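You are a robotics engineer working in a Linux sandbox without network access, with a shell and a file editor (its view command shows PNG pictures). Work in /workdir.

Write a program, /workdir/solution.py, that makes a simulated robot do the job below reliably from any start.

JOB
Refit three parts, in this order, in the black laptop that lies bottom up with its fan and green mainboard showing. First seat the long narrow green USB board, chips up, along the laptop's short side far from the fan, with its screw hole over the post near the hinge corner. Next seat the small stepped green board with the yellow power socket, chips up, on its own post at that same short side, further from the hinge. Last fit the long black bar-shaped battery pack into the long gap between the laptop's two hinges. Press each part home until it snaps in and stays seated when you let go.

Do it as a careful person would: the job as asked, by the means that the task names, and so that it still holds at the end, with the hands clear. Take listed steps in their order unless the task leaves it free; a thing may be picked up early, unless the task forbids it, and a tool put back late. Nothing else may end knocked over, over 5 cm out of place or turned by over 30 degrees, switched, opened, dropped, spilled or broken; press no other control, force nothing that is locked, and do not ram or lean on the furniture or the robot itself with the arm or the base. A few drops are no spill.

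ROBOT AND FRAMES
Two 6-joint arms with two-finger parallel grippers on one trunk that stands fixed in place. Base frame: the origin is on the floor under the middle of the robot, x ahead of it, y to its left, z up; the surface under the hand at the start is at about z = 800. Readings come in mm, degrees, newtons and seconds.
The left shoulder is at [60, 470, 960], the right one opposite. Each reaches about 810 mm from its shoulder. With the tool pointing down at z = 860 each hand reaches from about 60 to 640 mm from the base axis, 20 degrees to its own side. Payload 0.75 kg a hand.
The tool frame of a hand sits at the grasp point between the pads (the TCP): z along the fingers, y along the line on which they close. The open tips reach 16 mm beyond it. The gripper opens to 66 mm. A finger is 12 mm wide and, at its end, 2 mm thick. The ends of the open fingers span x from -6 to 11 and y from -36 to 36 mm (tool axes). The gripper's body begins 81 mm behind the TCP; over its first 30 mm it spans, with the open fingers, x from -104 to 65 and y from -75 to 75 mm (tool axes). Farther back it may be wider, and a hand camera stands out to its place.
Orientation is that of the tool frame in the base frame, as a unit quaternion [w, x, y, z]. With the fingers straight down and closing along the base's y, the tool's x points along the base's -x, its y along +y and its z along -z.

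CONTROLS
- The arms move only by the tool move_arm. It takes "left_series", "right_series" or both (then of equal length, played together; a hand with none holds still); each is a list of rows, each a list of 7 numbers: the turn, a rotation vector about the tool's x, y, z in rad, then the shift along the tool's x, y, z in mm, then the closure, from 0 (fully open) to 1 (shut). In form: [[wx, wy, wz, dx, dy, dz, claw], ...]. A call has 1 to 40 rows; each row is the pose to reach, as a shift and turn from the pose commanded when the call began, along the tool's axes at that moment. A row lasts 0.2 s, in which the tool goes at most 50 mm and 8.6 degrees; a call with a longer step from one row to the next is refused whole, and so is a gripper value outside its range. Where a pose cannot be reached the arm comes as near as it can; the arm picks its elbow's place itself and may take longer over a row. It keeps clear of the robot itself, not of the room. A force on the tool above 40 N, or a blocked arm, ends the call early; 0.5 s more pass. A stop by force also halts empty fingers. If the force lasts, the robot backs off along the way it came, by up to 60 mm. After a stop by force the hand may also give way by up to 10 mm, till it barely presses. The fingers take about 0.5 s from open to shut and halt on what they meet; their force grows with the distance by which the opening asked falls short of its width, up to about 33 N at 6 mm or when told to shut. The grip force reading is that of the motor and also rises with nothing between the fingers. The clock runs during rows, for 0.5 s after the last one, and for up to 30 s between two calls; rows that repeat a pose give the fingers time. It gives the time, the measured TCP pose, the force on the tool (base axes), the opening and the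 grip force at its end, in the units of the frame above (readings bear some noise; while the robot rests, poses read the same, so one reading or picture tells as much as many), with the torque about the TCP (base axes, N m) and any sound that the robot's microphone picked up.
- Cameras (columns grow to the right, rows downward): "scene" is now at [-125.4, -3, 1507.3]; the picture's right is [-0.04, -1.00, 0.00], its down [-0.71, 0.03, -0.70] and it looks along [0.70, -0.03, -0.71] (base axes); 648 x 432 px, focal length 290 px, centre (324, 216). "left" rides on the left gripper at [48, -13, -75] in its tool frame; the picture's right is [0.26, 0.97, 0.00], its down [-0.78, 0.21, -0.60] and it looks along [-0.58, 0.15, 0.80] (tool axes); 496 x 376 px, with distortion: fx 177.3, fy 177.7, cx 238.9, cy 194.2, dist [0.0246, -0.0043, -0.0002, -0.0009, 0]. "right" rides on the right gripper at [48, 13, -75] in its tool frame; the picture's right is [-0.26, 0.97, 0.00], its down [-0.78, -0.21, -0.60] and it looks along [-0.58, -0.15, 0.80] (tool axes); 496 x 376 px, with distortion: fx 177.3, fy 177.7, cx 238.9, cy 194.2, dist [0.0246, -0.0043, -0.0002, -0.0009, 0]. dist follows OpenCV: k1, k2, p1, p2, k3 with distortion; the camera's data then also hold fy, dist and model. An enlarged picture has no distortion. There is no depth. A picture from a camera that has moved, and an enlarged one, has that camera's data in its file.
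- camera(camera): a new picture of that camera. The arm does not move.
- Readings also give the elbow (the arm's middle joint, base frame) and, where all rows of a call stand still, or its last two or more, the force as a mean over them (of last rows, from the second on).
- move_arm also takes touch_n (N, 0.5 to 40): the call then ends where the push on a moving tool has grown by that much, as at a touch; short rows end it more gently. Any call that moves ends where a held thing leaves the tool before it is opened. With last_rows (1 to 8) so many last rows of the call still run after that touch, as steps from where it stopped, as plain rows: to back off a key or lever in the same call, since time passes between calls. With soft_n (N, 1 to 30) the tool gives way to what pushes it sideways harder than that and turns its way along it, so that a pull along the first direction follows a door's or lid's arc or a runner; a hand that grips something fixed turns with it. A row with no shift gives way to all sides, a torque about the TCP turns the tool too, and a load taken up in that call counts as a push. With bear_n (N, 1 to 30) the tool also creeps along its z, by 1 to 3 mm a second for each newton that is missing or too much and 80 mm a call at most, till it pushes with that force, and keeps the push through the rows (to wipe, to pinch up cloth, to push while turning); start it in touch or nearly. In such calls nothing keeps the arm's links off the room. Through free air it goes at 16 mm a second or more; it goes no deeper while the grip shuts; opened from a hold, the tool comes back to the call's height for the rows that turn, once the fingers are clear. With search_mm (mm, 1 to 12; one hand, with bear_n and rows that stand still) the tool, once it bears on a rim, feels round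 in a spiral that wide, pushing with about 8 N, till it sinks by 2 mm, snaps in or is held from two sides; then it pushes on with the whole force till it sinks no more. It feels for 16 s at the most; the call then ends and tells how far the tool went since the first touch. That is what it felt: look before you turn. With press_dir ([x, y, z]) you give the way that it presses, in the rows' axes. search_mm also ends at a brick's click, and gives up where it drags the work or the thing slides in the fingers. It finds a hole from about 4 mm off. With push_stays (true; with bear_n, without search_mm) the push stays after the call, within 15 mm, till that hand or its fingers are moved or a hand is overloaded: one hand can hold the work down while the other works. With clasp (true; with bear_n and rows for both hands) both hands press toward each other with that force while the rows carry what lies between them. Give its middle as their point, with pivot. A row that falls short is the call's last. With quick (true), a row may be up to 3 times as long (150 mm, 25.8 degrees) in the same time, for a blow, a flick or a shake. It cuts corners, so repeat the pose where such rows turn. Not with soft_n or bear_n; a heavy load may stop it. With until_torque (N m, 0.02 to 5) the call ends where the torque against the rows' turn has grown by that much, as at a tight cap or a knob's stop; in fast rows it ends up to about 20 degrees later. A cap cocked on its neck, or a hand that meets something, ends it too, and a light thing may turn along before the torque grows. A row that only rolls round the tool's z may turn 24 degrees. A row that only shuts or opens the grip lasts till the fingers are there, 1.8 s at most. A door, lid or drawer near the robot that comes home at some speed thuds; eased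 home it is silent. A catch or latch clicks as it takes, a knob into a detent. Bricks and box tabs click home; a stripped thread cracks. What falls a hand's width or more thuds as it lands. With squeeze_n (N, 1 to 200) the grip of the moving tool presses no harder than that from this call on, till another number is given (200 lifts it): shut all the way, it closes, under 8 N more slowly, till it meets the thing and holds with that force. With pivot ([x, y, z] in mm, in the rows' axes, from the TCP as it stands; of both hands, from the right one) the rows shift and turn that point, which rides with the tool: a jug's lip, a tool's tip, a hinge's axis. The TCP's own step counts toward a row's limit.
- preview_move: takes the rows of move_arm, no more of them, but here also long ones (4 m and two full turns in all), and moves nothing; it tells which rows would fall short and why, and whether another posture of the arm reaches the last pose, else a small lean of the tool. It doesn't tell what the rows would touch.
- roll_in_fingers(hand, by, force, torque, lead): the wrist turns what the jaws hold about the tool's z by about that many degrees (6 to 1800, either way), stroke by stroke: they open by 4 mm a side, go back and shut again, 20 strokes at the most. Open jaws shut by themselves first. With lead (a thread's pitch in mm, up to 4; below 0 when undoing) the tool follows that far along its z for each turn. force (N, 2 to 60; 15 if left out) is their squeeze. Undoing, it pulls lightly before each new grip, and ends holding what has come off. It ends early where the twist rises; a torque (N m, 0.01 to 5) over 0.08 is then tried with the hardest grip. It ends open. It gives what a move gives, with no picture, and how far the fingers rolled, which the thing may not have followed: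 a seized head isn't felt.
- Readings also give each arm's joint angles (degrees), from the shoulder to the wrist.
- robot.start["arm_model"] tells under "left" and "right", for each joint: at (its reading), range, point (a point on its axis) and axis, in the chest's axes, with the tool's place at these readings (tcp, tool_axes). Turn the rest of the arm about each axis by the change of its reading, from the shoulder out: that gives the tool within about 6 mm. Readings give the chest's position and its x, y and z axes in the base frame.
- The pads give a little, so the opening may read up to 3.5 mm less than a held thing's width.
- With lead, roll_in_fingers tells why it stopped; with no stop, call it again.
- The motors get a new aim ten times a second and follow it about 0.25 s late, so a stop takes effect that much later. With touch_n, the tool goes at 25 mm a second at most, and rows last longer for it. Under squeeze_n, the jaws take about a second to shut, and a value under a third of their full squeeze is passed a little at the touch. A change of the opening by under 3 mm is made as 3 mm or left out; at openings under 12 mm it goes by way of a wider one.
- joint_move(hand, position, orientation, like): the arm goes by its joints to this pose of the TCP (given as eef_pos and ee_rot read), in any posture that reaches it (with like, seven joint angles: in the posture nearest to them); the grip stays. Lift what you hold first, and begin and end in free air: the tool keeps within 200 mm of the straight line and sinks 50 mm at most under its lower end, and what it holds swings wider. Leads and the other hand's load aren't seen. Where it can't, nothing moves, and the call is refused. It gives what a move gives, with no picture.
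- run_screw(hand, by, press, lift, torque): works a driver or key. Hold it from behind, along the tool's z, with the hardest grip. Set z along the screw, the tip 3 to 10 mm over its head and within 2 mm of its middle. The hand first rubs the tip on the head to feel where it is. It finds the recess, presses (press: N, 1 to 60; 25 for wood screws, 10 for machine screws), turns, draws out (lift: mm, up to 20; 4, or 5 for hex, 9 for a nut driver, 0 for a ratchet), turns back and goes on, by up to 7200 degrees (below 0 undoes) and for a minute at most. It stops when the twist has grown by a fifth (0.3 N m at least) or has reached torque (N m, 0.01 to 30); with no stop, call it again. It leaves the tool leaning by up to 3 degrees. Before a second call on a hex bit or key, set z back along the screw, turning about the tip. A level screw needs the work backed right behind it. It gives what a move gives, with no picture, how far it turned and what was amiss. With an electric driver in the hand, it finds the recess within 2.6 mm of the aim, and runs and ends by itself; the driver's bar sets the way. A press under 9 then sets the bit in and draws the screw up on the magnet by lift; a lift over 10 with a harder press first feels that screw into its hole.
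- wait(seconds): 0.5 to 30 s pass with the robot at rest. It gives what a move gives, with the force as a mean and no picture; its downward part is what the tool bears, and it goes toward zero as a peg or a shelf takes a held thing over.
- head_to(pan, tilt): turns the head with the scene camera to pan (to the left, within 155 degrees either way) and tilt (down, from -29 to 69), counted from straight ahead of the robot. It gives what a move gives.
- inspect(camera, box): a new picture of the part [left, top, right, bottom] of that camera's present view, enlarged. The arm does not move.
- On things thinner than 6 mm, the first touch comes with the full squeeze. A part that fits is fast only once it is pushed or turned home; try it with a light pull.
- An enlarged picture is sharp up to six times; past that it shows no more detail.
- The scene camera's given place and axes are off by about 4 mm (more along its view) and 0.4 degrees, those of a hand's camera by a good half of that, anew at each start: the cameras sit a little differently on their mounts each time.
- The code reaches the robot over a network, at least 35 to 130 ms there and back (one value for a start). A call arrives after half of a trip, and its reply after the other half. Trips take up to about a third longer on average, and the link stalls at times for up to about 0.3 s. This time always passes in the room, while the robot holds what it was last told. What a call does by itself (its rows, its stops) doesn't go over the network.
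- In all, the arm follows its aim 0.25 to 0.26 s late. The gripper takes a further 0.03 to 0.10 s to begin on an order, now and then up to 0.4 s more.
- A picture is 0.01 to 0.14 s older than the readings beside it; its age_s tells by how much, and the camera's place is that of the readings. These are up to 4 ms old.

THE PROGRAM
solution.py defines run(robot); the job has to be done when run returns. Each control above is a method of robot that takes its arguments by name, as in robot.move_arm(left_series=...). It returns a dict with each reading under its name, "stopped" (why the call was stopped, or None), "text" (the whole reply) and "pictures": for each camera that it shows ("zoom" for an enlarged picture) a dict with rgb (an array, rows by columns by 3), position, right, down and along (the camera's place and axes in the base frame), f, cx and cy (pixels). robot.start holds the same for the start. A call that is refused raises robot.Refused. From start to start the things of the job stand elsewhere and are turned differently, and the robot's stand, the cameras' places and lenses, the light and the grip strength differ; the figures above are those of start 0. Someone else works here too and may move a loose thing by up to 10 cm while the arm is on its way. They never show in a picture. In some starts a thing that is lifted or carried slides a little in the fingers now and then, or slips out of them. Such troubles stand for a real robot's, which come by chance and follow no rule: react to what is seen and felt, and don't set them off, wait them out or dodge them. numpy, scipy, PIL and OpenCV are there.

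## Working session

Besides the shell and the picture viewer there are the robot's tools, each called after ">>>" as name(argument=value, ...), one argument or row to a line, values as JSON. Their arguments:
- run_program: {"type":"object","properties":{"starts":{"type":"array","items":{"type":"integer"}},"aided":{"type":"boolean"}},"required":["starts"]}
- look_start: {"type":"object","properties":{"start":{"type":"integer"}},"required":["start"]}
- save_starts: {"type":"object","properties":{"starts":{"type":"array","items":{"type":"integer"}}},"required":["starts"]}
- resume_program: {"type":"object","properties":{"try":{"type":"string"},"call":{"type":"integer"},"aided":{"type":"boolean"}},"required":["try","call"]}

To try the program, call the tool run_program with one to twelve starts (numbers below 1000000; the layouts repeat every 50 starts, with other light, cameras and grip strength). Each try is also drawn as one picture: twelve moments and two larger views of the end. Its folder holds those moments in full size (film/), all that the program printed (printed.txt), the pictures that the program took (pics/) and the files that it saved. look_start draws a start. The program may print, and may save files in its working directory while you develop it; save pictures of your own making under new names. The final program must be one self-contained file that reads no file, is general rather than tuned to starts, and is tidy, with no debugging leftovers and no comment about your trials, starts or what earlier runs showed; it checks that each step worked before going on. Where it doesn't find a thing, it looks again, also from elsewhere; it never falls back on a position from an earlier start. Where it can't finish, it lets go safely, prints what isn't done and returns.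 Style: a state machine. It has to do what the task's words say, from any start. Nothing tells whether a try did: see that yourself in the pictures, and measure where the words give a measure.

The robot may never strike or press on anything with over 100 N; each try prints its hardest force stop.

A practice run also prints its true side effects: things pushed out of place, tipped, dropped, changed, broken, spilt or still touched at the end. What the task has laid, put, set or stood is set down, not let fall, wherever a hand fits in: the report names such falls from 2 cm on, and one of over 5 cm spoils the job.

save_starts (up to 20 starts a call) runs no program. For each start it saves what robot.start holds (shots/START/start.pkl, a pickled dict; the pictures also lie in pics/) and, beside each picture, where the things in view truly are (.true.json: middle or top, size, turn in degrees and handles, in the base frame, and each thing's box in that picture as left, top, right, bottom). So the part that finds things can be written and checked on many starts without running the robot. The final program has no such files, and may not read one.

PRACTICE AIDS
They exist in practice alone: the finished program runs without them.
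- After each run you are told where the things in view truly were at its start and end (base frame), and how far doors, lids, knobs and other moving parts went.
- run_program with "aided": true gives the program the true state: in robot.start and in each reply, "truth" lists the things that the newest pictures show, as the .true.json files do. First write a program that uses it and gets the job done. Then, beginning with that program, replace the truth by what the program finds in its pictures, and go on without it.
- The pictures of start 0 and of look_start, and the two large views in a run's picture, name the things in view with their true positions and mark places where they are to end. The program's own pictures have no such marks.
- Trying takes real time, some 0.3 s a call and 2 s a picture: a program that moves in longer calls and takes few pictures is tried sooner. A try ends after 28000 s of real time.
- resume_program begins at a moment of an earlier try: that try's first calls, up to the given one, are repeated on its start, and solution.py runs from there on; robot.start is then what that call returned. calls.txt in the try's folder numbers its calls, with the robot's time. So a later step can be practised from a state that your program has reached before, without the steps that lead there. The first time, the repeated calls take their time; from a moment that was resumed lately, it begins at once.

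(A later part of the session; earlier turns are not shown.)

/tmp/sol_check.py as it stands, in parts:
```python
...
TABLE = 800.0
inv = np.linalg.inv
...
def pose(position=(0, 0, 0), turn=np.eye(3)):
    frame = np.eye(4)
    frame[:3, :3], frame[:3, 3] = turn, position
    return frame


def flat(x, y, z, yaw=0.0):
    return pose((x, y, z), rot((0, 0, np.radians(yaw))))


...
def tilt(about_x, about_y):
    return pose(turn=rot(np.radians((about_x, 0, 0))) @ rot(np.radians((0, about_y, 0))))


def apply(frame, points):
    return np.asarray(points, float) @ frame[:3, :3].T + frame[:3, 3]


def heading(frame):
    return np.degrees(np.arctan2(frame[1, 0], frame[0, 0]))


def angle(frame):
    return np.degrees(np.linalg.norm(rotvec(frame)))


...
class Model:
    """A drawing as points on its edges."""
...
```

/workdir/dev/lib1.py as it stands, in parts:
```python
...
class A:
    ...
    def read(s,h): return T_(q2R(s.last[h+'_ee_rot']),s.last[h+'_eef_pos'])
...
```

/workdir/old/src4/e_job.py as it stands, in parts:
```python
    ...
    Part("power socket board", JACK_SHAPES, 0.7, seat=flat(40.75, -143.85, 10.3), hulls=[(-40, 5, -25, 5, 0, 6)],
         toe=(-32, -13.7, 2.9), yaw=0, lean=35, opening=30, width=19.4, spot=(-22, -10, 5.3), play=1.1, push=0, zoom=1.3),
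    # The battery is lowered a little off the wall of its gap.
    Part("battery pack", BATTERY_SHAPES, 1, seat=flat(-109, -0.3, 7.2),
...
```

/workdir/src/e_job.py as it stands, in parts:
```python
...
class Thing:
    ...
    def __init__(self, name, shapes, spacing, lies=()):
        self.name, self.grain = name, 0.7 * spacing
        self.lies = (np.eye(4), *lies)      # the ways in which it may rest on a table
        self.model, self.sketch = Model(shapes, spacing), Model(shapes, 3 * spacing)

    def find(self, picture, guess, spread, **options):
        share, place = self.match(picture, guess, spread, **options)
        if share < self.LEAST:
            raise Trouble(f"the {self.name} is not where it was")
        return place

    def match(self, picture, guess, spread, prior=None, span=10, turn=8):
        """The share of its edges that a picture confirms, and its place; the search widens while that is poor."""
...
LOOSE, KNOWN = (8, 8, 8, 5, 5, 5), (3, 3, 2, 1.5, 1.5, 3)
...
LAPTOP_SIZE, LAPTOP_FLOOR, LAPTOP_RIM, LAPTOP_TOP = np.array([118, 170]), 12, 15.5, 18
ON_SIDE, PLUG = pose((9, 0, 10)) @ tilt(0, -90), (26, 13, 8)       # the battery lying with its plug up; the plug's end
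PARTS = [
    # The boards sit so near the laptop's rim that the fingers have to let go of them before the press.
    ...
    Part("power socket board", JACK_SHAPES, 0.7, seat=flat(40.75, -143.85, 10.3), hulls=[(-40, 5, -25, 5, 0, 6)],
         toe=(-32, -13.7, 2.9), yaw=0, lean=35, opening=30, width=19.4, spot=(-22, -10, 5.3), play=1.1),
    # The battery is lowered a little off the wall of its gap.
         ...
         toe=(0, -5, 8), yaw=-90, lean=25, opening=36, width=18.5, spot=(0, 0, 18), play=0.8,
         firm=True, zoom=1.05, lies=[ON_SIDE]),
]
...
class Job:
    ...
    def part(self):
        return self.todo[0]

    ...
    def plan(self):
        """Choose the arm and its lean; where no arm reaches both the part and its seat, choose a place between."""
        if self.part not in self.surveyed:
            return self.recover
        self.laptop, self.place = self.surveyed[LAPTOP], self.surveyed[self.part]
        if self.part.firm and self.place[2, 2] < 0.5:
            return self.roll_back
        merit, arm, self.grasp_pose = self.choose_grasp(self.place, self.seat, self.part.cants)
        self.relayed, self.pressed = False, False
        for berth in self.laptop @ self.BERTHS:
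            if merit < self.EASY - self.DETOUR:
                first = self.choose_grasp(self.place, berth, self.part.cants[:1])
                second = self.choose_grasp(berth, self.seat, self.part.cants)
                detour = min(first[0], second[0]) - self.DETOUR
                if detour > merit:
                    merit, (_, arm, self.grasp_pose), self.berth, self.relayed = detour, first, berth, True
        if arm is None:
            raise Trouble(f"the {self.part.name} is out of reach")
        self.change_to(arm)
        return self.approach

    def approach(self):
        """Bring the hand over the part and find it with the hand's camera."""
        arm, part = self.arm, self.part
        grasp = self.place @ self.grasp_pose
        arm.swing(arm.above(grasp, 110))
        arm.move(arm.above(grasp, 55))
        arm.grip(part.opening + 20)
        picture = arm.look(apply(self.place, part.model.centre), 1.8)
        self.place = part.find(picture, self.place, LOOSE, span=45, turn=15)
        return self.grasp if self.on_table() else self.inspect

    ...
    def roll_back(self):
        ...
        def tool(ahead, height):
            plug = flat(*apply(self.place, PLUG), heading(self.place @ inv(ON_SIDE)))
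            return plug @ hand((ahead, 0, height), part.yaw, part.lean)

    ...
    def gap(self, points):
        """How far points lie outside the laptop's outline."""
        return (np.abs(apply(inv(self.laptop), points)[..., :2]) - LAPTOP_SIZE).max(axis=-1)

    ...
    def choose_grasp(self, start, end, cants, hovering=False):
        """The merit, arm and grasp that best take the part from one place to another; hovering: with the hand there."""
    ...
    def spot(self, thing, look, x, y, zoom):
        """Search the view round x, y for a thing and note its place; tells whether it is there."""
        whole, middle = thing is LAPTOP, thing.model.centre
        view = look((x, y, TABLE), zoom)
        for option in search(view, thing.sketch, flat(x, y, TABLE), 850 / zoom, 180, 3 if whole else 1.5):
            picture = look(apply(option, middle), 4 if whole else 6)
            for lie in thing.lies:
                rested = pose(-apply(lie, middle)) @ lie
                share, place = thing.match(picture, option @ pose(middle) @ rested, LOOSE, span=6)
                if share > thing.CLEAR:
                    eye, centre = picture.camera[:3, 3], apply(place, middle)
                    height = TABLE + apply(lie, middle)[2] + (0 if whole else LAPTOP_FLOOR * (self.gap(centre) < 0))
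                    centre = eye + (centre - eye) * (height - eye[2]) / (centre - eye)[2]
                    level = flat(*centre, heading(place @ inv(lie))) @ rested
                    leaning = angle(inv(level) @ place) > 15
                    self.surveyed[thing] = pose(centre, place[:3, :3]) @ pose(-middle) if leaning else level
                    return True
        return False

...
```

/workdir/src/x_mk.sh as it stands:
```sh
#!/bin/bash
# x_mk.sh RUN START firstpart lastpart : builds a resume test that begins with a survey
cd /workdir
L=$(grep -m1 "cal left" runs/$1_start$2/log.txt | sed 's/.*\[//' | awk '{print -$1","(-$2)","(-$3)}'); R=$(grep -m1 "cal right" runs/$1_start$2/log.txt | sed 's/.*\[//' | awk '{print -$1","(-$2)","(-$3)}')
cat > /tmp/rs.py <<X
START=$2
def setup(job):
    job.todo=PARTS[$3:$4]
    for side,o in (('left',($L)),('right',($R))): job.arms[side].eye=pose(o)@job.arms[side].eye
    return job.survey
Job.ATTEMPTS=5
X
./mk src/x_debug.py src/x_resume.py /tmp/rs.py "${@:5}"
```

```bash
cd /workdir; ./lg 055 10 | grep -v -E "^(cant| search lap|spot lap| search bat [0-9]* 0...>0.[2345])" | cut -c1-130 | head -70
```

```text
== survey 0 bat
 search bat 6 0.45>0.70 37 off [2.86 0.96 9.63 6.44 -26.51 2.64] 0.5s
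spot bat 6 [399.9 93.37 797.99 8.78 -25.88 12.64] 0.70*37
== plan 258.5 bat
>>> plan: the bat is out of reach
== recover 258.5 bat
== survey 268.9 bat
 search bat 10 0.44>0.63 50 off [-2.2 -2.79 12.04 -9.22 -18.32 -5.19] 1.0s
spot bat 12 None 0.39*50
spot bat 16 None 0.27*50
spot bat 20 None 0.49*50
== seek 270.1 bat
 search bat 22 0.62>0.62 50 off [-0.05 0.44 3 1.34 -2.38 1.55] 0.9s
spot bat 24 None 0.42*50
 search bat 26 0.61>0.72 18 off [2.01 3.54 7.46 3.55 -14.15 1.76] 0.3s
spot bat 26 [401.41 87.6 812 0 0 8.14] 0.72*18
== plan 310.2 bat
plan left lean 25 False [94, 82]
== approach 310.2 bat
 search bat 27 0.57>0.77 40 off [7.17 2.71 -6.58 4.09 -18.72 -1.09] 0.8s
== inspect 330.9 bat
 search bat 29 0.53>0.89 4 off [1.26 -1.49 -2.87 -2.79 -9.07 1.61] 0.1s
29 s 0.89*4 0.95*4 [-12.4 -12.9 -2.6] [-1.5 -26.9 -4.9] toe [24.6 -4.4 65.7] F [-0.27 0.16 4.12] 45.8
>>> the bat has to be laid anew
grasp_pose [-16 -7 -89] bend 39
== grasp 333.8 bat
30 g 0.91 [24.8 1.2 57.8] [-20.8 11 -8.1] F [-1.16 0.81 2.75] 35.7
 search bat 31 0.69>0.89 4 off [2.95 -1.68 0.78 0.31 -4.41 0.08] 0.1s
31 g 0.89*4 [6.1 2.1 12.7] [-4.5 0.5 -1.1] F [2.73 -5.15 -0.53] 35.7
32 g 0.88 [4 0.9 5.8] [0 -0.4 0] F [3.48 -2.42 -1.05] 35.7
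33 g 0.88 [4 -0.2 5.4] [0.2 0.1 0.2] F [2.6 -3.23 4.83] 35.7
34 g 0.88 [2.1 -0.1 5.4] [-0.3 0.1 0.1] F [2.23 -3.97 -0.55] 35.7
35 g 0.88 [3.2 0.4 5.2] [0 -0 0.2] F [3.01 -2.06 -0.84] 35.7
36 g 0.87 [3.3 0.6 5.1] [0.1 -0 0.2] F [3.64 -4.28 -0.27] 35.7
37 g 0.88 [2.6 0.7 4.8] [0 -0.1 -0.1] F [-0.86 0.79 3.61] 35.7
38 g 0.88 [3.1 0.7 4.3] [0.3 0.1 0.2] F [4.93 -7.1 0.3] 35.7
39 g 0.87 [1.5 0.5 3.3] [-0 0.1 -0] F [-0.61 0.28 4.66] 35.7
40 g 0.84 [-0.5 0.8 0.1] [-0.1 -0 -0.1] F [0.14 -0.13 5.63] 35.7
41 g 0.85 [-1.5 0.7 0.1] [-0.1 -0.1 -0.4] F [-1.96 0.13 6] 18.5
== carry 358.6 bat
== land 362.4 bat
42 s 0.88 0.92 [-1.7 -3 24.7] [-0.5 0 -0.3] toe [-1.3 -4.5 8.2] F [-13.45 10.92 -1.2] 18.5
43 s 0.86 0.91 [0.1 0.7 15.8] [0.5 0.3 -0.1] toe [-1.3 -4.5 8.2] F [-1.86 3.44 -2.93] 18.5
44 s 0.87 0.91 [0.4 0.6 6.8] [0 0.1 0.1] toe [-1.3 -4.5 8.2] F [1.08 -1.36 3.15] 18.5
45 s 0.87 0.91 [0.5 0.4 5.5] [-0 0.2 0.1] toe [-1.2 -4.5 8.1] F [-8.46 7.93 3.76] 18.5
46 s 0.88 0.91 [1.6 -0.9 5.7] [-0.3 0.2 0.2] toe [-1.2 -4.5 8.1] F [-7.2 7.1 5.43] 18.5
47 s 0.86 0.91 [-0.7 0.2 5.4] [0.1 0.5 -0.4] toe [-1.2 -4.5 8.1] F [-3.48 4.02 -2.21] 18.5
48 s 0.87 0.91 [0.6 -1.2 5.6] [-0.2 0.4 -0.2] toe [-1.2 -4.5 8.1] F [-6.91 5.96 4.83] 18.5
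49 s 0.88 0.91 [0.2 -0.4 5.3] [0.1 0.4 -0.6] toe [-1.1 -4.5 8.1] F [-3.72 2.58 -1.3] 18.5
50 s 0.87 0.91 [0.8 -1.4 5.6] [-0.1 0.6 -0] toe [-1.1 -4.5 8.1] F [-0.39 0.93 6.32] 18.5
51 s 0.87 0.91 [0.5 -0.8 5.6] [0.2 0.6 -0.4] toe [-1.1 -4.5 8.1] F [-0.67 0.74 -0.76] 18.5
52 s 0.87 0.91 [0.5 -0.6 4] [-0 0.4 -0.5] toe [-1.1 -4.5 8.1] F [8.62 -8 2.81] 18.5
53 s 0.87 0.91 [1.4 0 2] [0.1 0.4 -0.5] toe [-1 -4.5 8.1] F [-7.79 7.23 4.72] 18.5
54 s 0.87 0.91 [0.7 -0.4 5.6] [0 0.6 -0] toe [-1 -4.5 8.1] F [10.98 -8.77 -3.35] 18.5
55 s 0.87 0.91 [0.6 -0.1 4.5] [0.1 0.6 -0.2] toe [-1 -4.5 8.1] F [3.58 -2.41 7.2] 18.5
56 s 0.88 0.91 [1 0.1 1.3] [-0.2 0.1 -0.2] toe [-0.9 -4.5 8.2] F [9.61 -8.14 4.47] 18.5
 push 4 F [6.36 -6.03 11.54] [416.1 100.2 814.5]
 !! 385.6 move_arm ['heard: snap'] snap None
 push 7 F [4.85 -5.58 10.93] [416.2 100.2 813.3]
 push 1 F [4.4 -4.86 8.27] [416.2 100.1 813.2]
== release 387.0 bat
== inspect 393.9 bat
58 s 0.75*10 0.94 [1 -0.1 0.2] [-0.3 0.4 -0.3] toe [-1.6 -4.1 28.8] F [1.97 -0.72 -7.9] 46.5
== next_part 395.9 bat
== finish 397.8 
>>> All three parts are seated.
```

```bash
cd /workdir; python3 - <<'E'
p='src/e_job.py'; s=open(p).read()
def rep(a,b,n=1):
    global s
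    assert s.count(a)==n,(a,s.count(a)); s=s.replace(a,b)
rep('''        self.lies = (np.eye(4), *lies)      # the ways in which it may rest on a table
        self.model, self.sketch = Model(shapes, spacing), Model(shapes, 3 * spacing)
''','''        self.model, self.sketch = Model(shapes, spacing), Model(shapes, 3 * spacing)
        self.lies = ((0, 0, 0), *lies)      # how it may have come to rest: two tilts and the rise of its middle

    def upright(self, place):
        """A place without its tilt."""
        return flat(*apply(place, self.model.centre), heading(place)) @ pose(-self.model.centre)
''')
rep('''ON_SIDE, PLUG = pose((9, 0, 10)) @ tilt(0, -90), (26, 13, 8)       # the battery lying with its plug up; the plug's end
''','''PLUG = (26, 13, 8)      # the end of the battery's plug
''')
rep("spot=(-22, -10, 5.3), play=1.1),","spot=(-22, -10, 5.3), play=1.1,\n         lies=[(35, 0, 6), (-35, 0, 6)]),")
rep("lies=[ON_SIDE]","lies=[(0, -25, 2), (0, -90, 1)]")
rep("heading(self.place @ inv(ON_SIDE))","heading(self.place @ tilt(0, 90))")
i=s.index("            for lie in thing.lies:"); j=s.index("                    return True\n        return False")
s=s[:i]+'''            for *tilts, rise in thing.lies:
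                rested = tilt(*tilts) @ pose(-middle)
                share, place = thing.match(picture, option @ pose(middle) @ rested, LOOSE, span=6)
                if share > thing.CLEAR:
                    eye, centre = picture.camera[:3, 3], apply(place, middle)
                    height = TABLE + middle[2] + rise + (0 if whole else LAPTOP_FLOOR * (self.gap(centre) < 0))
                    centre = eye + (centre - eye) * (height - eye[2]) / (centre - eye)[2]
                    usual = flat(*centre, heading(place @ inv(rested))) @ rested
                    askew = angle(inv(usual) @ place) > 15
                    self.surveyed[thing] = pose(centre, place[:3, :3]) @ pose(-middle) if askew else usual
'''+s[j:]
rep('''        merit, arm, self.grasp_pose = self.choose_grasp(self.place, self.seat, self.part.cants)
''','''        start = self.part.upright(self.place)
        merit, arm, self.grasp_pose = self.choose_grasp(start, self.seat, self.part.cants)
''')
rep("self.choose_grasp(self.place, berth, self.part.cants[:1])","self.choose_grasp(start, berth, self.part.cants[:1])")
rep("        grasp = self.place @ self.grasp_pose\n","        grasp = part.upright(self.place) @ self.grasp_pose\n")
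open(p,'w').write(s)
E
awk 'length>120{print FILENAME": "FNR}' src/[a-e]_*.py; src/x_mk.sh 049 8 1 2
```

```text
(no output)
```

>>> resume_program(
  try="049_start8",
  call=91,
)

```text
start 8: the program ran to its end; ended at 622 s after 193 calls; force stops 0; side effects: jack board tipped; picture: runs/056_start8/film.png
truly, at the start (base frame, mm): opened laptop middle [574.0, 79.0, 814.0], turned -80.0 degrees; usb board middle [510.0, -199.0, 803.0], turned -90.0 degrees; laptop battery pack middle [383.0, 100.0, 809.0], turned -90.0 degrees; nylon spudger middle [657.0, 619.0, 802.0], turned -89.0 degrees; dust brush middle [685.0, 625.0, 808.0], turned -86.0 degrees; left top drawer middle [520.0, 601.0, 635.0], slid to 0.0 (shut 0.0, open 360.0); power jack board middle [628.0, -192.0, 803.0], turned -90.0 degrees; microfibre cloth middle [699.0, 822.0, 803.0], its own corners [[621.0, 898.0, 803.0], [624.0, 750.0, 803.0], [772.0, 749.0, 803.0], [769.0, 897.0, 803.0]], 100% lying open; laptop lid middle [582.0, 80.0, 803.0], turned to -0.0 degrees (shut 0.0, open 135.0)
truly, at the end (base frame, mm): opened laptop middle [574.0, 79.0, 814.0], turned -80.0 degrees; usb board middle [510.0, -199.0, 803.0], turned -90.0 degrees; clock battery middle [597.0, 249.0, 819.0], turned -80.0 degrees; cooling fan middle [523.0, 183.0, 814.0], turned to -0.0 degrees (shut 0.0, open 360.0); laptop battery pack middle [383.0, 100.0, 809.0], turned -90.0 degrees; wireless card middle [712.0, -348.0, 801.0], turned -78.0 degrees; power jack board middle [635.0, -99.0, 814.0], turned -156.0 degrees; nylon spudger middle [657.0, 619.0, 802.0], turned -89.0 degrees; laptop lid middle [582.0, 80.0, 803.0], turned to -0.0 degrees (shut 0.0, open 135.0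); dust brush middle [685.0, 625.0, 808.0], turned -86.0 degrees
truly, parts that move: left top drawer slides from 0 (shut) to 360 (open) mm: 0 at the start, 0 to 0 on the way, 0 at the end; laptop lid turns from 0 (shut) to 135 (open) degrees: -0 at the start, -0 to -0 on the way, -0 at the end; cooling fan turns from 0 (shut) to 360 (open) degrees: -0 at the start, -0 to -0 on the way, -0 at the end; right top drawer slides from 0 (shut) to 340 (open) mm: 0 at the start, 0 to 0 on the way, 0 at the end
the power socket board has to be laid anew
grasp: the power socket board is not where it was
seek: the power socket board is not in sight
seek: the power socket board is not in sight
seek: the power socket board is not in sight
Not done: power socket board
```

```bash
cd /workdir; ./lg 056 8 | grep -v -E "^(cant| search lap|spot lap| search [a-z]* [0-9]* 0...>0.[2345])" | cut -c1-130 | head -50
```

```text
== survey 0 jack
 search jack 4 0.26>0.74 10 off [0.59 2.04 0.44 5.92 6.23 12.63] 0.2s
spot jack 4 [665.34 -81.87 811.4 34.98 1.6 5.06] 0.74*10
== plan 139.9 jack
plan right lean 38 False [0, 51]
== approach 139.9 jack
 mv [634.9 -100.3 863.9] [635.8 -99.5 864.1] F [-17.69 -13.64 1.72]
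 search jack 5 0.09>0.76 10 off [-11.59 -4.97 1.3 2.67 2.74 0.63] 1.2s
== inspect 156.2 jack
 search jack 7 0.29>0.76 10 off [0.01 0.06 -0.22 0 0.31 0.03] 0.7s
7 s 0.76*10 0.86*10 [6.9 -20.7 -1.4] [43.2 -0.8 -4.3] toe [-20.7 26.1 48.3] F [-13.32 -10.95 1.07] 40.6
>>> the jack has to be laid anew
grasp_pose [-8 -38 -5] bend 50
== grasp 158.8 jack
8 g 0.73*10 [11.7 36.4 45.5] [-21.9 5.4 -23.3] F [-14.74 -12.13 0.32] 30.6
 search jack 9 0.13>0.78 10 off [-5.05 7.44 -14.34 0.31 0.69 2.07] 0.3s
9 g 0.78*10 [3.8 3.9 27.6] [-1.1 0.7 1.7] F [5.12 3.39 -1.19] 30.6
10 g 0.79 [-0.7 8.7 13.1] [0.2 0.5 0.6] F [-1.18 -1.39 4.31] 30.6
11 g 0.78 [-0.1 4.5 7.8] [-0.1 0.1 -0.4] F [7.96 3.34 -1.9] 30.6
12 g 0.78*10 [-0.9 4 6.1] [-0.1 -0.5 -0] F [-7.84 -5.05 4.12] 30.6
13 g 0.81 [-1.3 2 3.1] [-0 -0.9 0.2] F [-12.8 -7.79 5.64] 30.6
14 g 0.80 [-1.6 3.4 2.7] [-0.4 -0.7 -0.6] F [-5.38 -4 -1.27] 30.6
15 g 0.80 [0.8 3.5 3.7] [0.2 0.3 0.2] F [12.03 7.16 -1.42] 30.6
16 g 0.79 [0.1 3.1 3.4] [0.2 0.1 0.2] F [2.74 2.47 -3.24] 30.6
17 g 0.78 [0.1 3.2 3.7] [0.1 0 0.2] F [2.69 1.95 -3.17] 30.6
18 g 0.80 [0.2 3.2 3.8] [0.1 0 0.2] F [2.22 2.05 -2.93] 30.6
19 g 0.79 [-0.8 2.2 3.1] [-0.2 -0 -0.1] F [0.67 1.13 -2.81] 30.6
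>>> grasp: the jack is not where it was
== recover 195.2 jack
== survey 207.4 jack
spot jack 26 None 0.39*50
spot jack 30 None 0.53*50
spot jack 34 None 0.34*50
== seek 208.6 jack
 search jack 38 0.18>0.18 50 off [1.87 -1.1 2.43 0.64 -0.3 1.37] 1.1s
 search jack 38 0.14>0.17 50 off [3.04 -1.72 3.04 -20.05 -1.19 -0.61] 0.8s
spot jack 38 None 0.21*50
spot jack 42 None 0.28*50
 search jack 46 0.16>0.19 50 off [2.08 3.99 -6.85 -5.95 2 1.75] 1.0s
spot jack 46 None 0.19*50
 search jack 50 0.19>0.19 50 off [0.79 -1.35 -0.51 -0.54 -0.04 -2.84] 1.2s
 search jack 50 0.16>0.19 50 off [0.75 4.51 7.04 0.24 -0.62 3.03] 0.9s
spot jack 50 None 0.20*50
>>> seek: the jack is not in sight
== recover 327.8 jack
== survey 344.9 jack
spot jack 56 None 0.39*50
spot jack 60 None 0.30*50
spot jack 64 None 0.30*50
== seek 346.1 jack
```

```bash
cd /workdir; mkdir -p old/src6; cp src/[a-e]_*.py old/src6/; sed -i '$d' src/x_debug.py; tail -2 src/x_debug.py | cut -c1-80; ./mk src/x_debug.py
```

```text
    try: _run(robot)
    finally: pickle.dump(FITS,open('fits.pkl','wb')); dbg('end',TNOW[0])
```

>>> run_program(
  starts=[103,104,110,111,113,114,116,118,119,102],
)

```text
start 103: the program ran to its end; ended at 302 s after 238 calls; force stops 0; side effects: none; picture: runs/057_start103/film.png
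truly, at the start (base frame, mm): opened laptop middle [534.0, 197.0, 814.0], turned -93.0 degrees; laptop battery pack middle [333.0, 200.0, 809.0], turned -90.0 degrees; usb board middle [460.0, -99.0, 803.0], turned -90.0 degrees; black aerial lead middle [529.0, 98.0, 811.0]; grey aerial lead middle [535.0, 95.0, 811.0]; laptop lid middle [543.0, 197.0, 803.0], turned to -0.0 degrees (shut 0.0, open 135.0); cooling fan middle [506.0, 310.0, 814.0], turned to -0.0 degrees (shut 0.0, open 360.0); power jack board middle [578.0, -92.0, 803.0], turned -90.0 degrees; clock battery middle [593.0, 358.0, 819.0], turned -93.0 degrees; wireless card middle [662.0, -248.0, 801.0], turned -78.0 degrees
truly, at the end (base frame, mm): opened laptop middle [534.0, 197.0, 814.0], turned -93.0 degrees; cooling fan middle [506.0, 310.0, 814.0], turned to 0.0 degrees (shut 0.0, open 360.0); clock battery middle [593.0, 358.0, 819.0], turned -93.0 degrees; laptop battery pack middle [434.0, 202.0, 816.0], turned -93.0 degrees; laptop lid middle [542.0, 197.0, 803.0], turned to -0.0 degrees (shut 0.0, open 135.0); wireless card middle [662.0, -248.0, 801.0], turned -78.0 degrees; black aerial lead middle [529.0, 98.0, 811.0]; grey aerial lead middle [535.0, 95.0, 811.0]; usb board middle [472.0, 48.0, 815.0], turned -93.0 degrees; power jack board middle [550.0, 42.0, 814.0], turned -94.0 degrees; red tester screwdriver middle [800.0, -338.0, 811.0], turned -123.0 degrees
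truly, parts that move: laptop lid turns from 0 (shut) to 135 (open) degrees: -0 at the start, -0 to -0 on the way, -0 at the end; cooling fan turns from 0 (shut) to 360 (open) degrees: -0 at the start, -0 to -0 on the way, 0 at the end; right top drawer slides from 0 (shut) to 340 (open) mm: 0 at the start, 0 to 0 on the way, 0 at the end
the power socket board has to be laid anew
All three parts are seated.

start 104: the program ran to its end; ended at 225 s after 188 calls; force stops 0; side effects: none; picture: runs/057_start104/film.png
truly, at the start (base frame, mm): opened laptop middle [599.0, 88.0, 814.0], turned -78.0 degrees; usb board middle [510.0, -149.0, 803.0], turned -90.0 degrees; nylon spudger middle [657.0, 669.0, 802.0], turned -89.0 degrees; power jack board middle [628.0, -142.0, 803.0], turned -90.0 degrees; laptop battery pack middle [383.0, 150.0, 809.0], turned -90.0 degrees; dust brush middle [685.0, 675.0, 808.0], turned -86.0 degrees; black aerial lead middle [620.0, -9.0, 811.0]
truly, at the end (base frame, mm): opened laptop middle [598.0, 89.0, 814.0], turned -78.0 degrees; clock battery middle [614.0, 260.0, 819.0], turned -78.0 degrees; cooling fan middle [542.0, 191.0, 814.0], turned to 0.0 degrees (shut 0.0, open 360.0); wireless card middle [712.0, -298.0, 801.0], turned -78.0 degrees; usb board middle [576.0, -71.0, 815.0], turned -77.0 degrees; laptop battery pack middle [500.0, 67.0, 816.0], turned -78.0 degrees; power jack board middle [654.0, -57.0, 814.0], turned -78.0 degrees; laptop lid middle [606.0, 90.0, 803.0], turned to -0.0 degrees (shut 0.0, open 135.0)
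truly, parts that move: cooling fan turns from 0 (shut) to 360 (open) degrees: -0 at the start, -0 to -0 on the way, 0 at the end; laptop lid turns from 0 (shut) to 135 (open) degrees: -0 at the start, -0 to -0 on the way, -0 at the end; right top drawer slides from 0 (shut) to 340 (open) mm: 0 at the start, 0 to 0 on the way, 0 at the end; middle top drawer slides from 0 (shut) to 340 (open) mm: 0 at the start, 0 to 0 on the way, 0 at the end
All three parts are seated.

start 110: the program ran to its end; ended at 221 s after 184 calls; force stops 0; side effects: none; picture: runs/057_start110/film.png
truly, at the start (base frame, mm): opened laptop middle [520.0, 130.0, 814.0], turned -75.0 degrees; cooling fan middle [459.0, 229.0, 814.0], turned to -0.0 degrees (shut 0.0, open 360.0); laptop battery pack middle [333.0, 200.0, 809.0], turned -90.0 degrees; usb board middle [460.0, -99.0, 803.0], turned -90.0 degrees; clock battery middle [528.0, 302.0, 819.0], turned -75.0 degrees; laptop lid middle [528.0, 132.0, 803.0], turned to -0.0 degrees (shut 0.0, open 135.0); power jack board middle [578.0, -92.0, 803.0], turned -90.0 degrees; wireless card middle [662.0, -248.0, 801.0], turned -78.0 degrees
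truly, at the end (base frame, mm): opened laptop middle [520.0, 130.0, 814.0], turned -75.0 degrees; clock battery middle [528.0, 302.0, 819.0], turned -75.0 degrees; cooling fan middle [459.0, 229.0, 814.0], turned to 0.0 degrees (shut 0.0, open 360.0); wireless card middle [662.0, -248.0, 801.0], turned -78.0 degrees; laptop battery pack middle [423.0, 105.0, 816.0], turned -75.0 degrees; laptop lid middle [528.0, 132.0, 803.0], turned to -0.0 degrees (shut 0.0, open 135.0); usb board middle [505.0, -30.0, 815.0], turned -75.0 degrees; power jack board middle [582.0, -12.0, 814.0], turned -79.0 degrees; red tester screwdriver middle [800.0, -338.0, 811.0], turned -123.0 degrees
truly, parts that move: cooling fan turns from 0 (shut) to 360 (open) degrees: -0 at the start, -0 to -0 on the way, 0 at the end; laptop lid turns from 0 (shut) to 135 (open) degrees: -0 at the start, -0 to -0 on the way, -0 at the end; right top drawer slides from 0 (shut) to 340 (open) mm: 0 at the start, 0 to 0 on the way, 0 at the end
All three parts are seated.

start 111: the program ran to its end; ended at 266 s after 212 calls; force stops 1, the hardest at 40 N; side effects: none; picture: runs/057_start111/film.png
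truly, at the start (base frame, mm): opened laptop middle [606.0, 41.0, 814.0], turned -70.0 degrees; laptop battery pack middle [383.0, 100.0, 809.0], turned -90.0 degrees; usb board middle [510.0, -199.0, 803.0], turned -90.0 degrees; cooling fan middle [537.0, 135.0, 814.0], turned to -0.0 degrees (shut 0.0, open 360.0); power jack board middle [629.0, -192.0, 803.0], turned -90.0 degrees; black aerial lead middle [639.0, -52.0, 811.0]; grey aerial lead middle [646.0, -52.0, 811.0]; laptop lid middle [614.0, 44.0, 803.0], turned to -0.0 degrees (shut 0.0, open 135.0); clock battery middle [599.0, 213.0, 819.0], turned -70.0 degrees
truly, at the end (base frame, mm): opened laptop middle [606.0, 41.0, 814.0], turned -70.0 degrees; clock battery middle [599.0, 213.0, 819.0], turned -70.0 degrees; usb board middle [606.0, -120.0, 815.0], turned -70.0 degrees; cooling fan middle [537.0, 135.0, 814.0], turned to -0.0 degrees (shut 0.0, open 360.0); wireless card middle [712.0, -348.0, 801.0], turned -78.0 degrees; laptop battery pack middle [512.0, 7.0, 816.0], turned -70.0 degrees; power jack board middle [680.0, -96.0, 814.0], turned -71.0 degrees; nylon spudger middle [657.0, 620.0, 802.0], turned -89.0 degrees; black aerial lead middle [639.0, -52.0, 811.0]; grey aerial lead middle [646.0, -52.0, 811.0]; dust brush middle [685.0, 625.0, 808.0], turned -86.0 degrees
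truly, parts that move: cooling fan turns from 0 (shut) to 360 (open) degrees: -0 at the start, -0 to -0 on the way, -0 at the end; laptop lid turns from 0 (shut) to 135 (open) degrees: -0 at the start, -0 to -0 on the way, -0 at the end; right top drawer slides from 0 (shut) to 340 (open) mm: 0 at the start, 0 to 0 on the way, 0 at the end
press: the right arm was stopped: stopped in row 3 (right hand): the force on the tool passed its limit at 40 N (the readings are from after the stop); the commanded pose is now the measured one
All three parts are seated.

start 113: the program ran to its end; ended at 236 s after 194 calls; force stops 0; side effects: none; picture: runs/057_start113/film.png
truly, at the start (base frame, mm): opened laptop middle [511.0, 154.0, 814.0], turned -90.0 degrees; usb board middle [460.0, -149.0, 803.0], turned -90.0 degrees; power jack board middle [578.0, -142.0, 803.0], turned -90.0 degrees; laptop battery pack middle [333.0, 150.0, 809.0], turned -90.0 degrees; black aerial lead middle [510.0, 55.0, 811.0]; grey aerial lead middle [516.0, 53.0, 811.0]; wireless card middle [662.0, -298.0, 801.0], turned -78.0 degrees; cooling fan middle [479.0, 266.0, 814.0], turned to -0.0 degrees (shut 0.0, open 360.0); laptop lid middle [520.0, 154.0, 803.0], turned to -0.0 degrees (shut 0.0, open 135.0)
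truly, at the end (base frame, mm): opened laptop middle [511.0, 154.0, 814.0], turned -90.0 degrees; cooling fan middle [479.0, 266.0, 814.0], turned to -0.0 degrees (shut 0.0, open 360.0); clock battery middle [564.0, 317.0, 819.0], turned -90.0 degrees; laptop battery pack middle [411.0, 154.0, 816.0], turned -90.0 degrees; wireless card middle [662.0, -298.0, 801.0], turned -78.0 degrees; laptop lid middle [519.0, 154.0, 803.0], turned to -0.0 degrees (shut 0.0, open 135.0); usb board middle [455.0, 3.0, 815.0], turned -90.0 degrees; power jack board middle [534.0, 0.0, 814.0], turned -89.0 degrees; black aerial lead middle [510.0, 55.0, 811.0]; grey aerial lead middle [516.0, 53.0, 811.0]; nylon spudger middle [607.0, 669.0, 802.0], turned -89.0 degrees; red tester screwdriver middle [800.0, -388.0, 811.0], turned -123.0 degrees; dust brush middle [635.0, 675.0, 808.0], turned -86.0 degrees
truly, parts that move: cooling fan turns from 0 (shut) to 360 (open) degrees: -0 at the start, -0 to -0 on the way, -0 at the end; laptop lid turns from 0 (shut) to 135 (open) degrees: -0 at the start, -0 to -0 on the way, -0 at the end; right top drawer slides from 0 (shut) to 340 (open) mm: 0 at the start, 0 to 0 on the way, 0 at the end
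All three parts are seated.

start 114: the program ran to its end; ended at 242 s after 203 calls; force stops 0; side effects: none; picture: runs/057_start114/film.png
truly, at the start (base frame, mm): opened laptop middle [591.0, 79.0, 814.0], turned -70.0 degrees; usb board middle [510.0, -149.0, 803.0], turned -90.0 degrees; laptop battery pack middle [383.0, 150.0, 809.0], turned -90.0 degrees; power jack board middle [628.0, -142.0, 803.0], turned -90.0 degrees; cooling fan middle [522.0, 173.0, 814.0], turned to -0.0 degrees (shut 0.0, open 360.0); clock battery middle [584.0, 251.0, 819.0], turned -70.0 degrees; laptop lid middle [599.0, 82.0, 803.0], turned to -0.0 degrees (shut 0.0, open 135.0); wireless card middle [712.0, -298.0, 801.0], turned -78.0 degrees
truly, at the end (base frame, mm): opened laptop middle [591.0, 79.0, 814.0], turned -70.0 degrees; clock battery middle [584.0, 251.0, 819.0], turned -70.0 degrees; cooling fan middle [522.0, 173.0, 814.0], turned to 0.0 degrees (shut 0.0, open 360.0); usb board middle [590.0, -82.0, 815.0], turned -70.0 degrees; wireless card middle [712.0, -298.0, 801.0], turned -78.0 degrees; power jack board middle [665.0, -58.0, 814.0], turned -72.0 degrees; laptop battery pack middle [497.0, 45.0, 816.0], turned -70.0 degrees; laptop lid middle [599.0, 82.0, 803.0], turned to -0.0 degrees (shut 0.0, open 135.0); nylon spudger middle [657.0, 669.0, 802.0], turned -89.0 degrees
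truly, parts that move: cooling fan turns from 0 (shut) to 360 (open) degrees: -0 at the start, -0 to -0 on the way, 0 at the end; laptop lid turns from 0 (shut) to 135 (open) degrees: -0 at the start, -0 to -0 on the way, -0 at the end; right top drawer slides from 0 (shut) to 340 (open) mm: 0 at the start, 0 to 0 on the way, 0 at the end
All three parts are seated.

start 116: the program ran to its end; ended at 221 s after 191 calls; force stops 0; side effects: none; picture: runs/057_start116/film.png
truly, at the start (base frame, mm): opened laptop middle [539.0, 162.0, 814.0], turned -88.0 degrees; laptop battery pack middle [383.0, 200.0, 809.0], turned -90.0 degrees; usb board middle [510.0, -99.0, 803.0], turned -90.0 degrees; cooling fan middle [502.0, 272.0, 814.0], turned to -0.0 degrees (shut 0.0, open 360.0); laptop lid middle [548.0, 162.0, 803.0], turned to -0.0 degrees (shut 0.0, open 135.0); power jack board middle [628.0, -92.0, 803.0], turned -90.0 degrees; clock battery middle [586.0, 327.0, 819.0], turned -88.0 degrees; wireless card middle [712.0, -248.0, 801.0], turned -78.0 degrees
truly, at the end (base frame, mm): opened laptop middle [539.0, 162.0, 814.0], turned -88.0 degrees; cooling fan middle [502.0, 272.0, 814.0], turned to -0.0 degrees (shut 0.0, open 360.0); clock battery middle [585.0, 327.0, 819.0], turned -88.0 degrees; laptop battery pack middle [439.0, 159.0, 816.0], turned -88.0 degrees; laptop lid middle [547.0, 162.0, 803.0], turned to -0.0 degrees (shut 0.0, open 135.0); wireless card middle [712.0, -248.0, 801.0], turned -78.0 degrees; usb board middle [489.0, 9.0, 815.0], turned -88.0 degrees; power jack board middle [567.0, 9.0, 814.0], turned -89.0 degrees
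truly, parts that move: cooling fan turns from 0 (shut) to 360 (open) degrees: -0 at the start, -0 to -0 on the way, -0 at the end; laptop lid turns from 0 (shut) to 135 (open) degrees: -0 at the start, -0 to -0 on the way, -0 at the end; right top drawer slides from 0 (shut) to 340 (open) mm: 0 at the start, 0 to 0 on the way, 0 at the end
the battery pack has to be laid anew
All three parts are seated.

start 118: the program ran to its end; ended at 230 s after 198 calls; force stops 0; side effects: none; picture: runs/057_start118/film.png
truly, at the start (base frame, mm): opened laptop middle [548.0, 153.0, 814.0], turned -96.0 degrees; laptop battery pack middle [383.0, 200.0, 809.0], turned -90.0 degrees; cooling fan middle [526.0, 267.0, 814.0], turned to -0.0 degrees (shut 0.0, open 360.0); laptop lid middle [556.0, 152.0, 803.0], turned to -0.0 degrees (shut 0.0, open 135.0); clock battery middle [616.0, 311.0, 819.0], turned -96.0 degrees; usb board middle [510.0, -99.0, 803.0], turned -90.0 degrees; power jack board middle [629.0, -92.0, 803.0], turned -90.0 degrees
truly, at the end (base frame, mm): opened laptop middle [548.0, 153.0, 814.0], turned -96.0 degrees; cooling fan middle [526.0, 267.0, 814.0], turned to -0.0 degrees (shut 0.0, open 360.0); clock battery middle [616.0, 311.0, 819.0], turned -96.0 degrees; laptop battery pack middle [448.0, 163.0, 816.0], turned -95.0 degrees; laptop lid middle [556.0, 152.0, 803.0], turned to -0.0 degrees (shut 0.0, open 135.0); wireless card middle [712.0, -248.0, 801.0], turned -78.0 degrees; usb board middle [478.0, 8.0, 815.0], turned -96.0 degrees; power jack board middle [556.0, -2.0, 814.0], turned -98.0 degrees
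truly, parts that move: cooling fan turns from 0 (shut) to 360 (open) degrees: -0 at the start, -0 to -0 on the way, -0 at the end; laptop lid turns from 0 (shut) to 135 (open) degrees: -0 at the start, -0 to -0 on the way, -0 at the end; right top drawer slides from 0 (shut) to 340 (open) mm: 0 at the start, 0 to 0 on the way, 0 at the end
All three parts are seated.

start 119: the program ran to its end; ended at 217 s after 183 calls; force stops 0; side effects: none; picture: runs/057_start119/film.png
truly, at the start (base frame, mm): opened laptop middle [480.0, 135.0, 814.0], turned -79.0 degrees; laptop battery pack middle [283.0, 200.0, 809.0], turned -90.0 degrees; cooling fan middle [427.0, 238.0, 814.0], turned to -0.0 degrees (shut 0.0, open 360.0); laptop lid middle [488.0, 136.0, 803.0], turned to -0.0 degrees (shut 0.0, open 135.0); black aerial lead middle [498.0, 38.0, 811.0]; usb board middle [410.0, -99.0, 803.0], turned -90.0 degrees; clock battery middle [501.0, 306.0, 819.0], turned -79.0 degrees; power jack board middle [528.0, -92.0, 803.0], turned -90.0 degrees
truly, at the end (base frame, mm): opened laptop middle [480.0, 135.0, 814.0], turned -79.0 degrees; clock battery middle [501.0, 306.0, 819.0], turned -79.0 degrees; cooling fan middle [427.0, 239.0, 814.0], turned to 0.0 degrees (shut 0.0, open 360.0); wireless card middle [612.0, -248.0, 801.0], turned -78.0 degrees; laptop lid middle [488.0, 137.0, 803.0], turned to -0.0 degrees (shut 0.0, open 135.0); laptop battery pack middle [381.0, 117.0, 816.0], turned -79.0 degrees; red tester screwdriver middle [750.0, -338.0, 811.0], turned -123.0 degrees; usb board middle [454.0, -24.0, 815.0], turned -79.0 degrees; power jack board middle [531.0, -12.0, 814.0], turned -79.0 degrees;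 nylon spudger middle [557.0, 719.0, 802.0], turned -89.0 degrees; bottom cover middle [794.0, 531.0, 843.0], turned -165.0 degrees
truly, parts that move: cooling fan turns from 0 (shut) to 360 (open) degrees: -0 at the start, -0 to -0 on the way, 0 at the end; laptop lid turns from 0 (shut) to 135 (open) degrees: -0 at the start, -0 to -0 on the way, -0 at the end; right top drawer slides from 0 (shut) to 340 (open) mm: 0 at the start, 0 to 0 on the way, 0 at the end; middle top drawer slides from 0 (shut) to 340 (open) mm: 0 at the start, 0 to 0 on the way, 0 at the end
All three parts are seated.

start 102: the program ran to its end; ended at 241 s after 192 calls; force stops 0; side effects: none; picture: runs/057_start102/film.png
truly, at the start (base frame, mm): opened laptop middle [523.0, 130.0, 814.0], turned -93.0 degrees; usb board middle [460.0, -149.0, 803.0], turned -90.0 degrees; power jack board middle [578.0, -142.0, 803.0], turned -90.0 degrees; laptop battery pack middle [333.0, 150.0, 809.0], turned -90.0 degrees; nylon spudger middle [607.0, 669.0, 802.0], turned -89.0 degrees; laptop lid middle [532.0, 129.0, 803.0], turned to -0.0 degrees (shut 0.0, open 135.0); dust brush middle [635.0, 675.0, 808.0], turned -86.0 degrees; wireless card middle [662.0, -298.0, 801.0], turned -78.0 degrees; microfibre cloth middle [649.0, 872.0, 803.0], its own corners [[571.0, 948.0, 803.0], [574.0, 800.0, 803.0], [722.0, 800.0, 803.0], [719.0, 947.0, 803.0]], 100% lying open
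truly, at the end (base frame, mm): opened laptop middle [523.0, 130.0, 814.0], turned -93.0 degrees; cooling fan middle [496.0, 243.0, 814.0], turned to 0.0 degrees (shut 0.0, open 360.0); clock battery middle [583.0, 291.0, 819.0], turned -93.0 degrees; wireless card middle [662.0, -298.0, 801.0], turned -78.0 degrees; laptop battery pack middle [422.0, 136.0, 816.0], turned -93.0 degrees; laptop lid middle [531.0, 130.0, 803.0], turned to -0.0 degrees (shut 0.0, open 135.0); usb board middle [459.0, -18.0, 815.0], turned -93.0 degrees; power jack board middle [538.0, -25.0, 814.0], turned -90.0 degrees; nylon spudger middle [607.0, 669.0, 802.0], turned -89.0 degrees; red tester screwdriver middle [800.0, -388.0, 811.0], turned -123.0 degrees; dust brush middle [635.0, 675.0, 808.0], turned -86.0 degrees
truly, parts that move: laptop lid turns from 0 (shut) to 135 (open) degrees: -0 at the start, -0 to -0 on the way, -0 at the end; cooling fan turns from 0 (shut) to 360 (open) degrees: -0 at the start, -0 to -0 on the way, 0 at the end; right top drawer slides from 0 (shut) to 340 (open) mm: 0 at the start, 0 to 0 on the way, 0 at the end
All three parts are seated.
```

```bash
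cd /workdir; ./lg 057 103 | grep -B14 -A3 ">>> the jack" | cut -c1-130; echo; ./lg 057 111 | grep -B14 -A22 ">>> press" | cut -c1-130; echo;  ./lg 057 116 | grep -B4 -A2 ">>> the bat" | cut -c1-130
```

```text
== lay_down 118.3 jack
== recover 134.6 jack
== survey 146.5 jack
spot laptop 44 [536.52 211.56 800 0 0 -2.27] 0.88
spot jack 46 [438.01 32.19 800 0 0 -0.61] 0.87
spot bat 48 [326.01 213.55 800 0 0 0.1] 0.83
== plan 147.5 jack
plan left lean 35 False [79, 63]
== approach 153.1 jack
 search jack 49 0.31>0.91 4 off [7.35 -0.5 2.07 3.92 -0.55 -1.59] 0.2s
== inspect 162.5 jack
 search laptop 50 0.12>0.70 10 off [10.15 -4.85 15.76 4.39 -0.05 -1.51] 0.4s
 search jack 51 0.00>0.92 4 off [0.3 -0.07 0.2 0.66 0.27 0.01] 0.2s
51 s 0.92*4 0.70*10 [-129.6 -38.2 -10] [0.2 -0.1 1.6] toe [-37.1 -8.1 53] F [1.22 -2.24 4.16] 40.0
>>> the jack has to be laid anew
grasp_pose [-0 -35 -0] bend 75
== grasp 164.7 jack
52 g 0.92 [-5.3 5.8 48.5] [-2.6 -0.3 -3.5] F [0.38 -2.06 3.28] 30.0

 search laptop 38 0.20>0.83 4 off [6.96 -4.59 -0.72 1.65 2.3 -2.27] 0.2s
cant [0 0] bend 45 now [33 56 48 -14 37 -157]
38 s 0.72*10 0.83*4 [-4 5.2 23.1] [-0.4 -1.4 1.9] toe [-32 -13.8 3] F [-24.16 -16.66 1.59] 19.6
39 s 0.68*50 0.78 [-1.5 -0.6 15.7] [-0.2 0.8 -0.4] toe [-32 -13.7 2.8] F [-9.23 -6.77 -2.39] 19.6
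40 s 0.68*50 0.77*10 [0.1 0.2 9.9] [0.8 0.1 -0.2] toe [-31.8 -13.7 2.9] F [15.82 10.06 1.13] 19.6
 search jack 41 0.65>0.69 26 off [-0.2 0.25 0.37 2.06 0.89 0.17] 0.7s
41 s 0.69*26 0.77*10 [-1.1 0.6 5.4] [2.2 1.3 0.6] toe [-31.7 -13.8 2.5] F [-12.13 -7.5 3.33] 19.6
== release 118.7 jack
== inspect 123.8 jack
43 s 0.78*10 0.78*10 [-0.3 0.2 1.1] [-0.3 -1.9 -1.4] toe [-31.3 -14.8 30.8] F [15.12 9.97 -6.32] 40.4
== press 125.8 jack
tip 1 lean 38 bend 37
45 s 0.77*10 0.80 [-0.1 0.2 1] [-0.3 -2.1 -1.3] toe [-22.5 -10.7 21.9] F [-4.33 -2.77 -0.26] 40.4
 !! 134.5 move_arm ['stopped in row 3 (right hand): the force on the tool passed its limit at 40 N (the readings are from after th
>>> press: the right arm was stopped: stopped in row 3 (right hand): the force on the tool passed its limit at 40 N (the readings 
== recover 134.5 jack
== survey 147.4 jack
spot laptop 47 [605.77 38.31 800 0 0 19.74] 0.87
spot jack 49 [691.79 -82.99 812 0 0 19.22] 0.90
spot bat 51 [375.61 97.41 800 0 0 -0.35] 0.85
== plan 148.7 jack
plan right lean 41 False [50, 50]
== approach 148.7 jack
 search jack 52 0.16>0.78 4 off [0.83 -6.37 -6.04 -1.85 -2.49 -3.33] 0.3s
== inspect 166.5 jack
 search laptop 53 0.30>0.81 4 off [4.77 -3.16 -0.53 1.78 2.27 -2.17] 0.5s
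54 s 0.79 0.81*4 [-0.3 0.2 1.2] [0.3 -1.5 -1.6] toe [-30 -5.6 64.4] F [-17.61 -12.53 0.93] 40.0
== press 168.8 jack
tip 2 lean 39 bend 38
56 s 0.78*10 0.81 [-0 0.3 1.1] [-0.2 -2.3 -1.4] toe [-23.3 -9.1 19.5] F [20.03 13.86 -1.92] 40.0
 push 4 F [6.92 4.58 10.01] [677.8 -104.2 811.2]
 !! 187.7 move_arm ['heard: snap'] snap None
 push 7 F [16.09 10.9 13.98] [678 -104.8 810.4]
 push 1 F [-10.65 -6.89 7.88] [678 -104.6 810.6]
== inspect 191.2 jack
58 s 0.76*10 0.80 [-0 0 -0.2] [-0.4 -0.5 -1.3] toe [-23.3 -11 28.7] F [-3.35 -2.39 -7.99] 40.0
== next_part 193.2 jack

== inspect 166.4 bat
 search laptop 57 0.19>0.89 4 off [9.15 8.28 -6.2 -0.55 2.17 3.08] 0.5s
 search bat 58 0.07>0.85 4 off [-0.1 -0.31 0.13 0.06 0.87 0.06] 0.1s
58 s 0.85*4 0.89*4 [-53.5 43.4 -6.4] [0.2 2.6 -2] toe [-10.1 -6.1 60.6] F [3.49 -1.28 5.32] 46.0
>>> the bat has to be laid anew
grasp_pose [-20 -20 -88] bend 102
== grasp 168.8 bat
```

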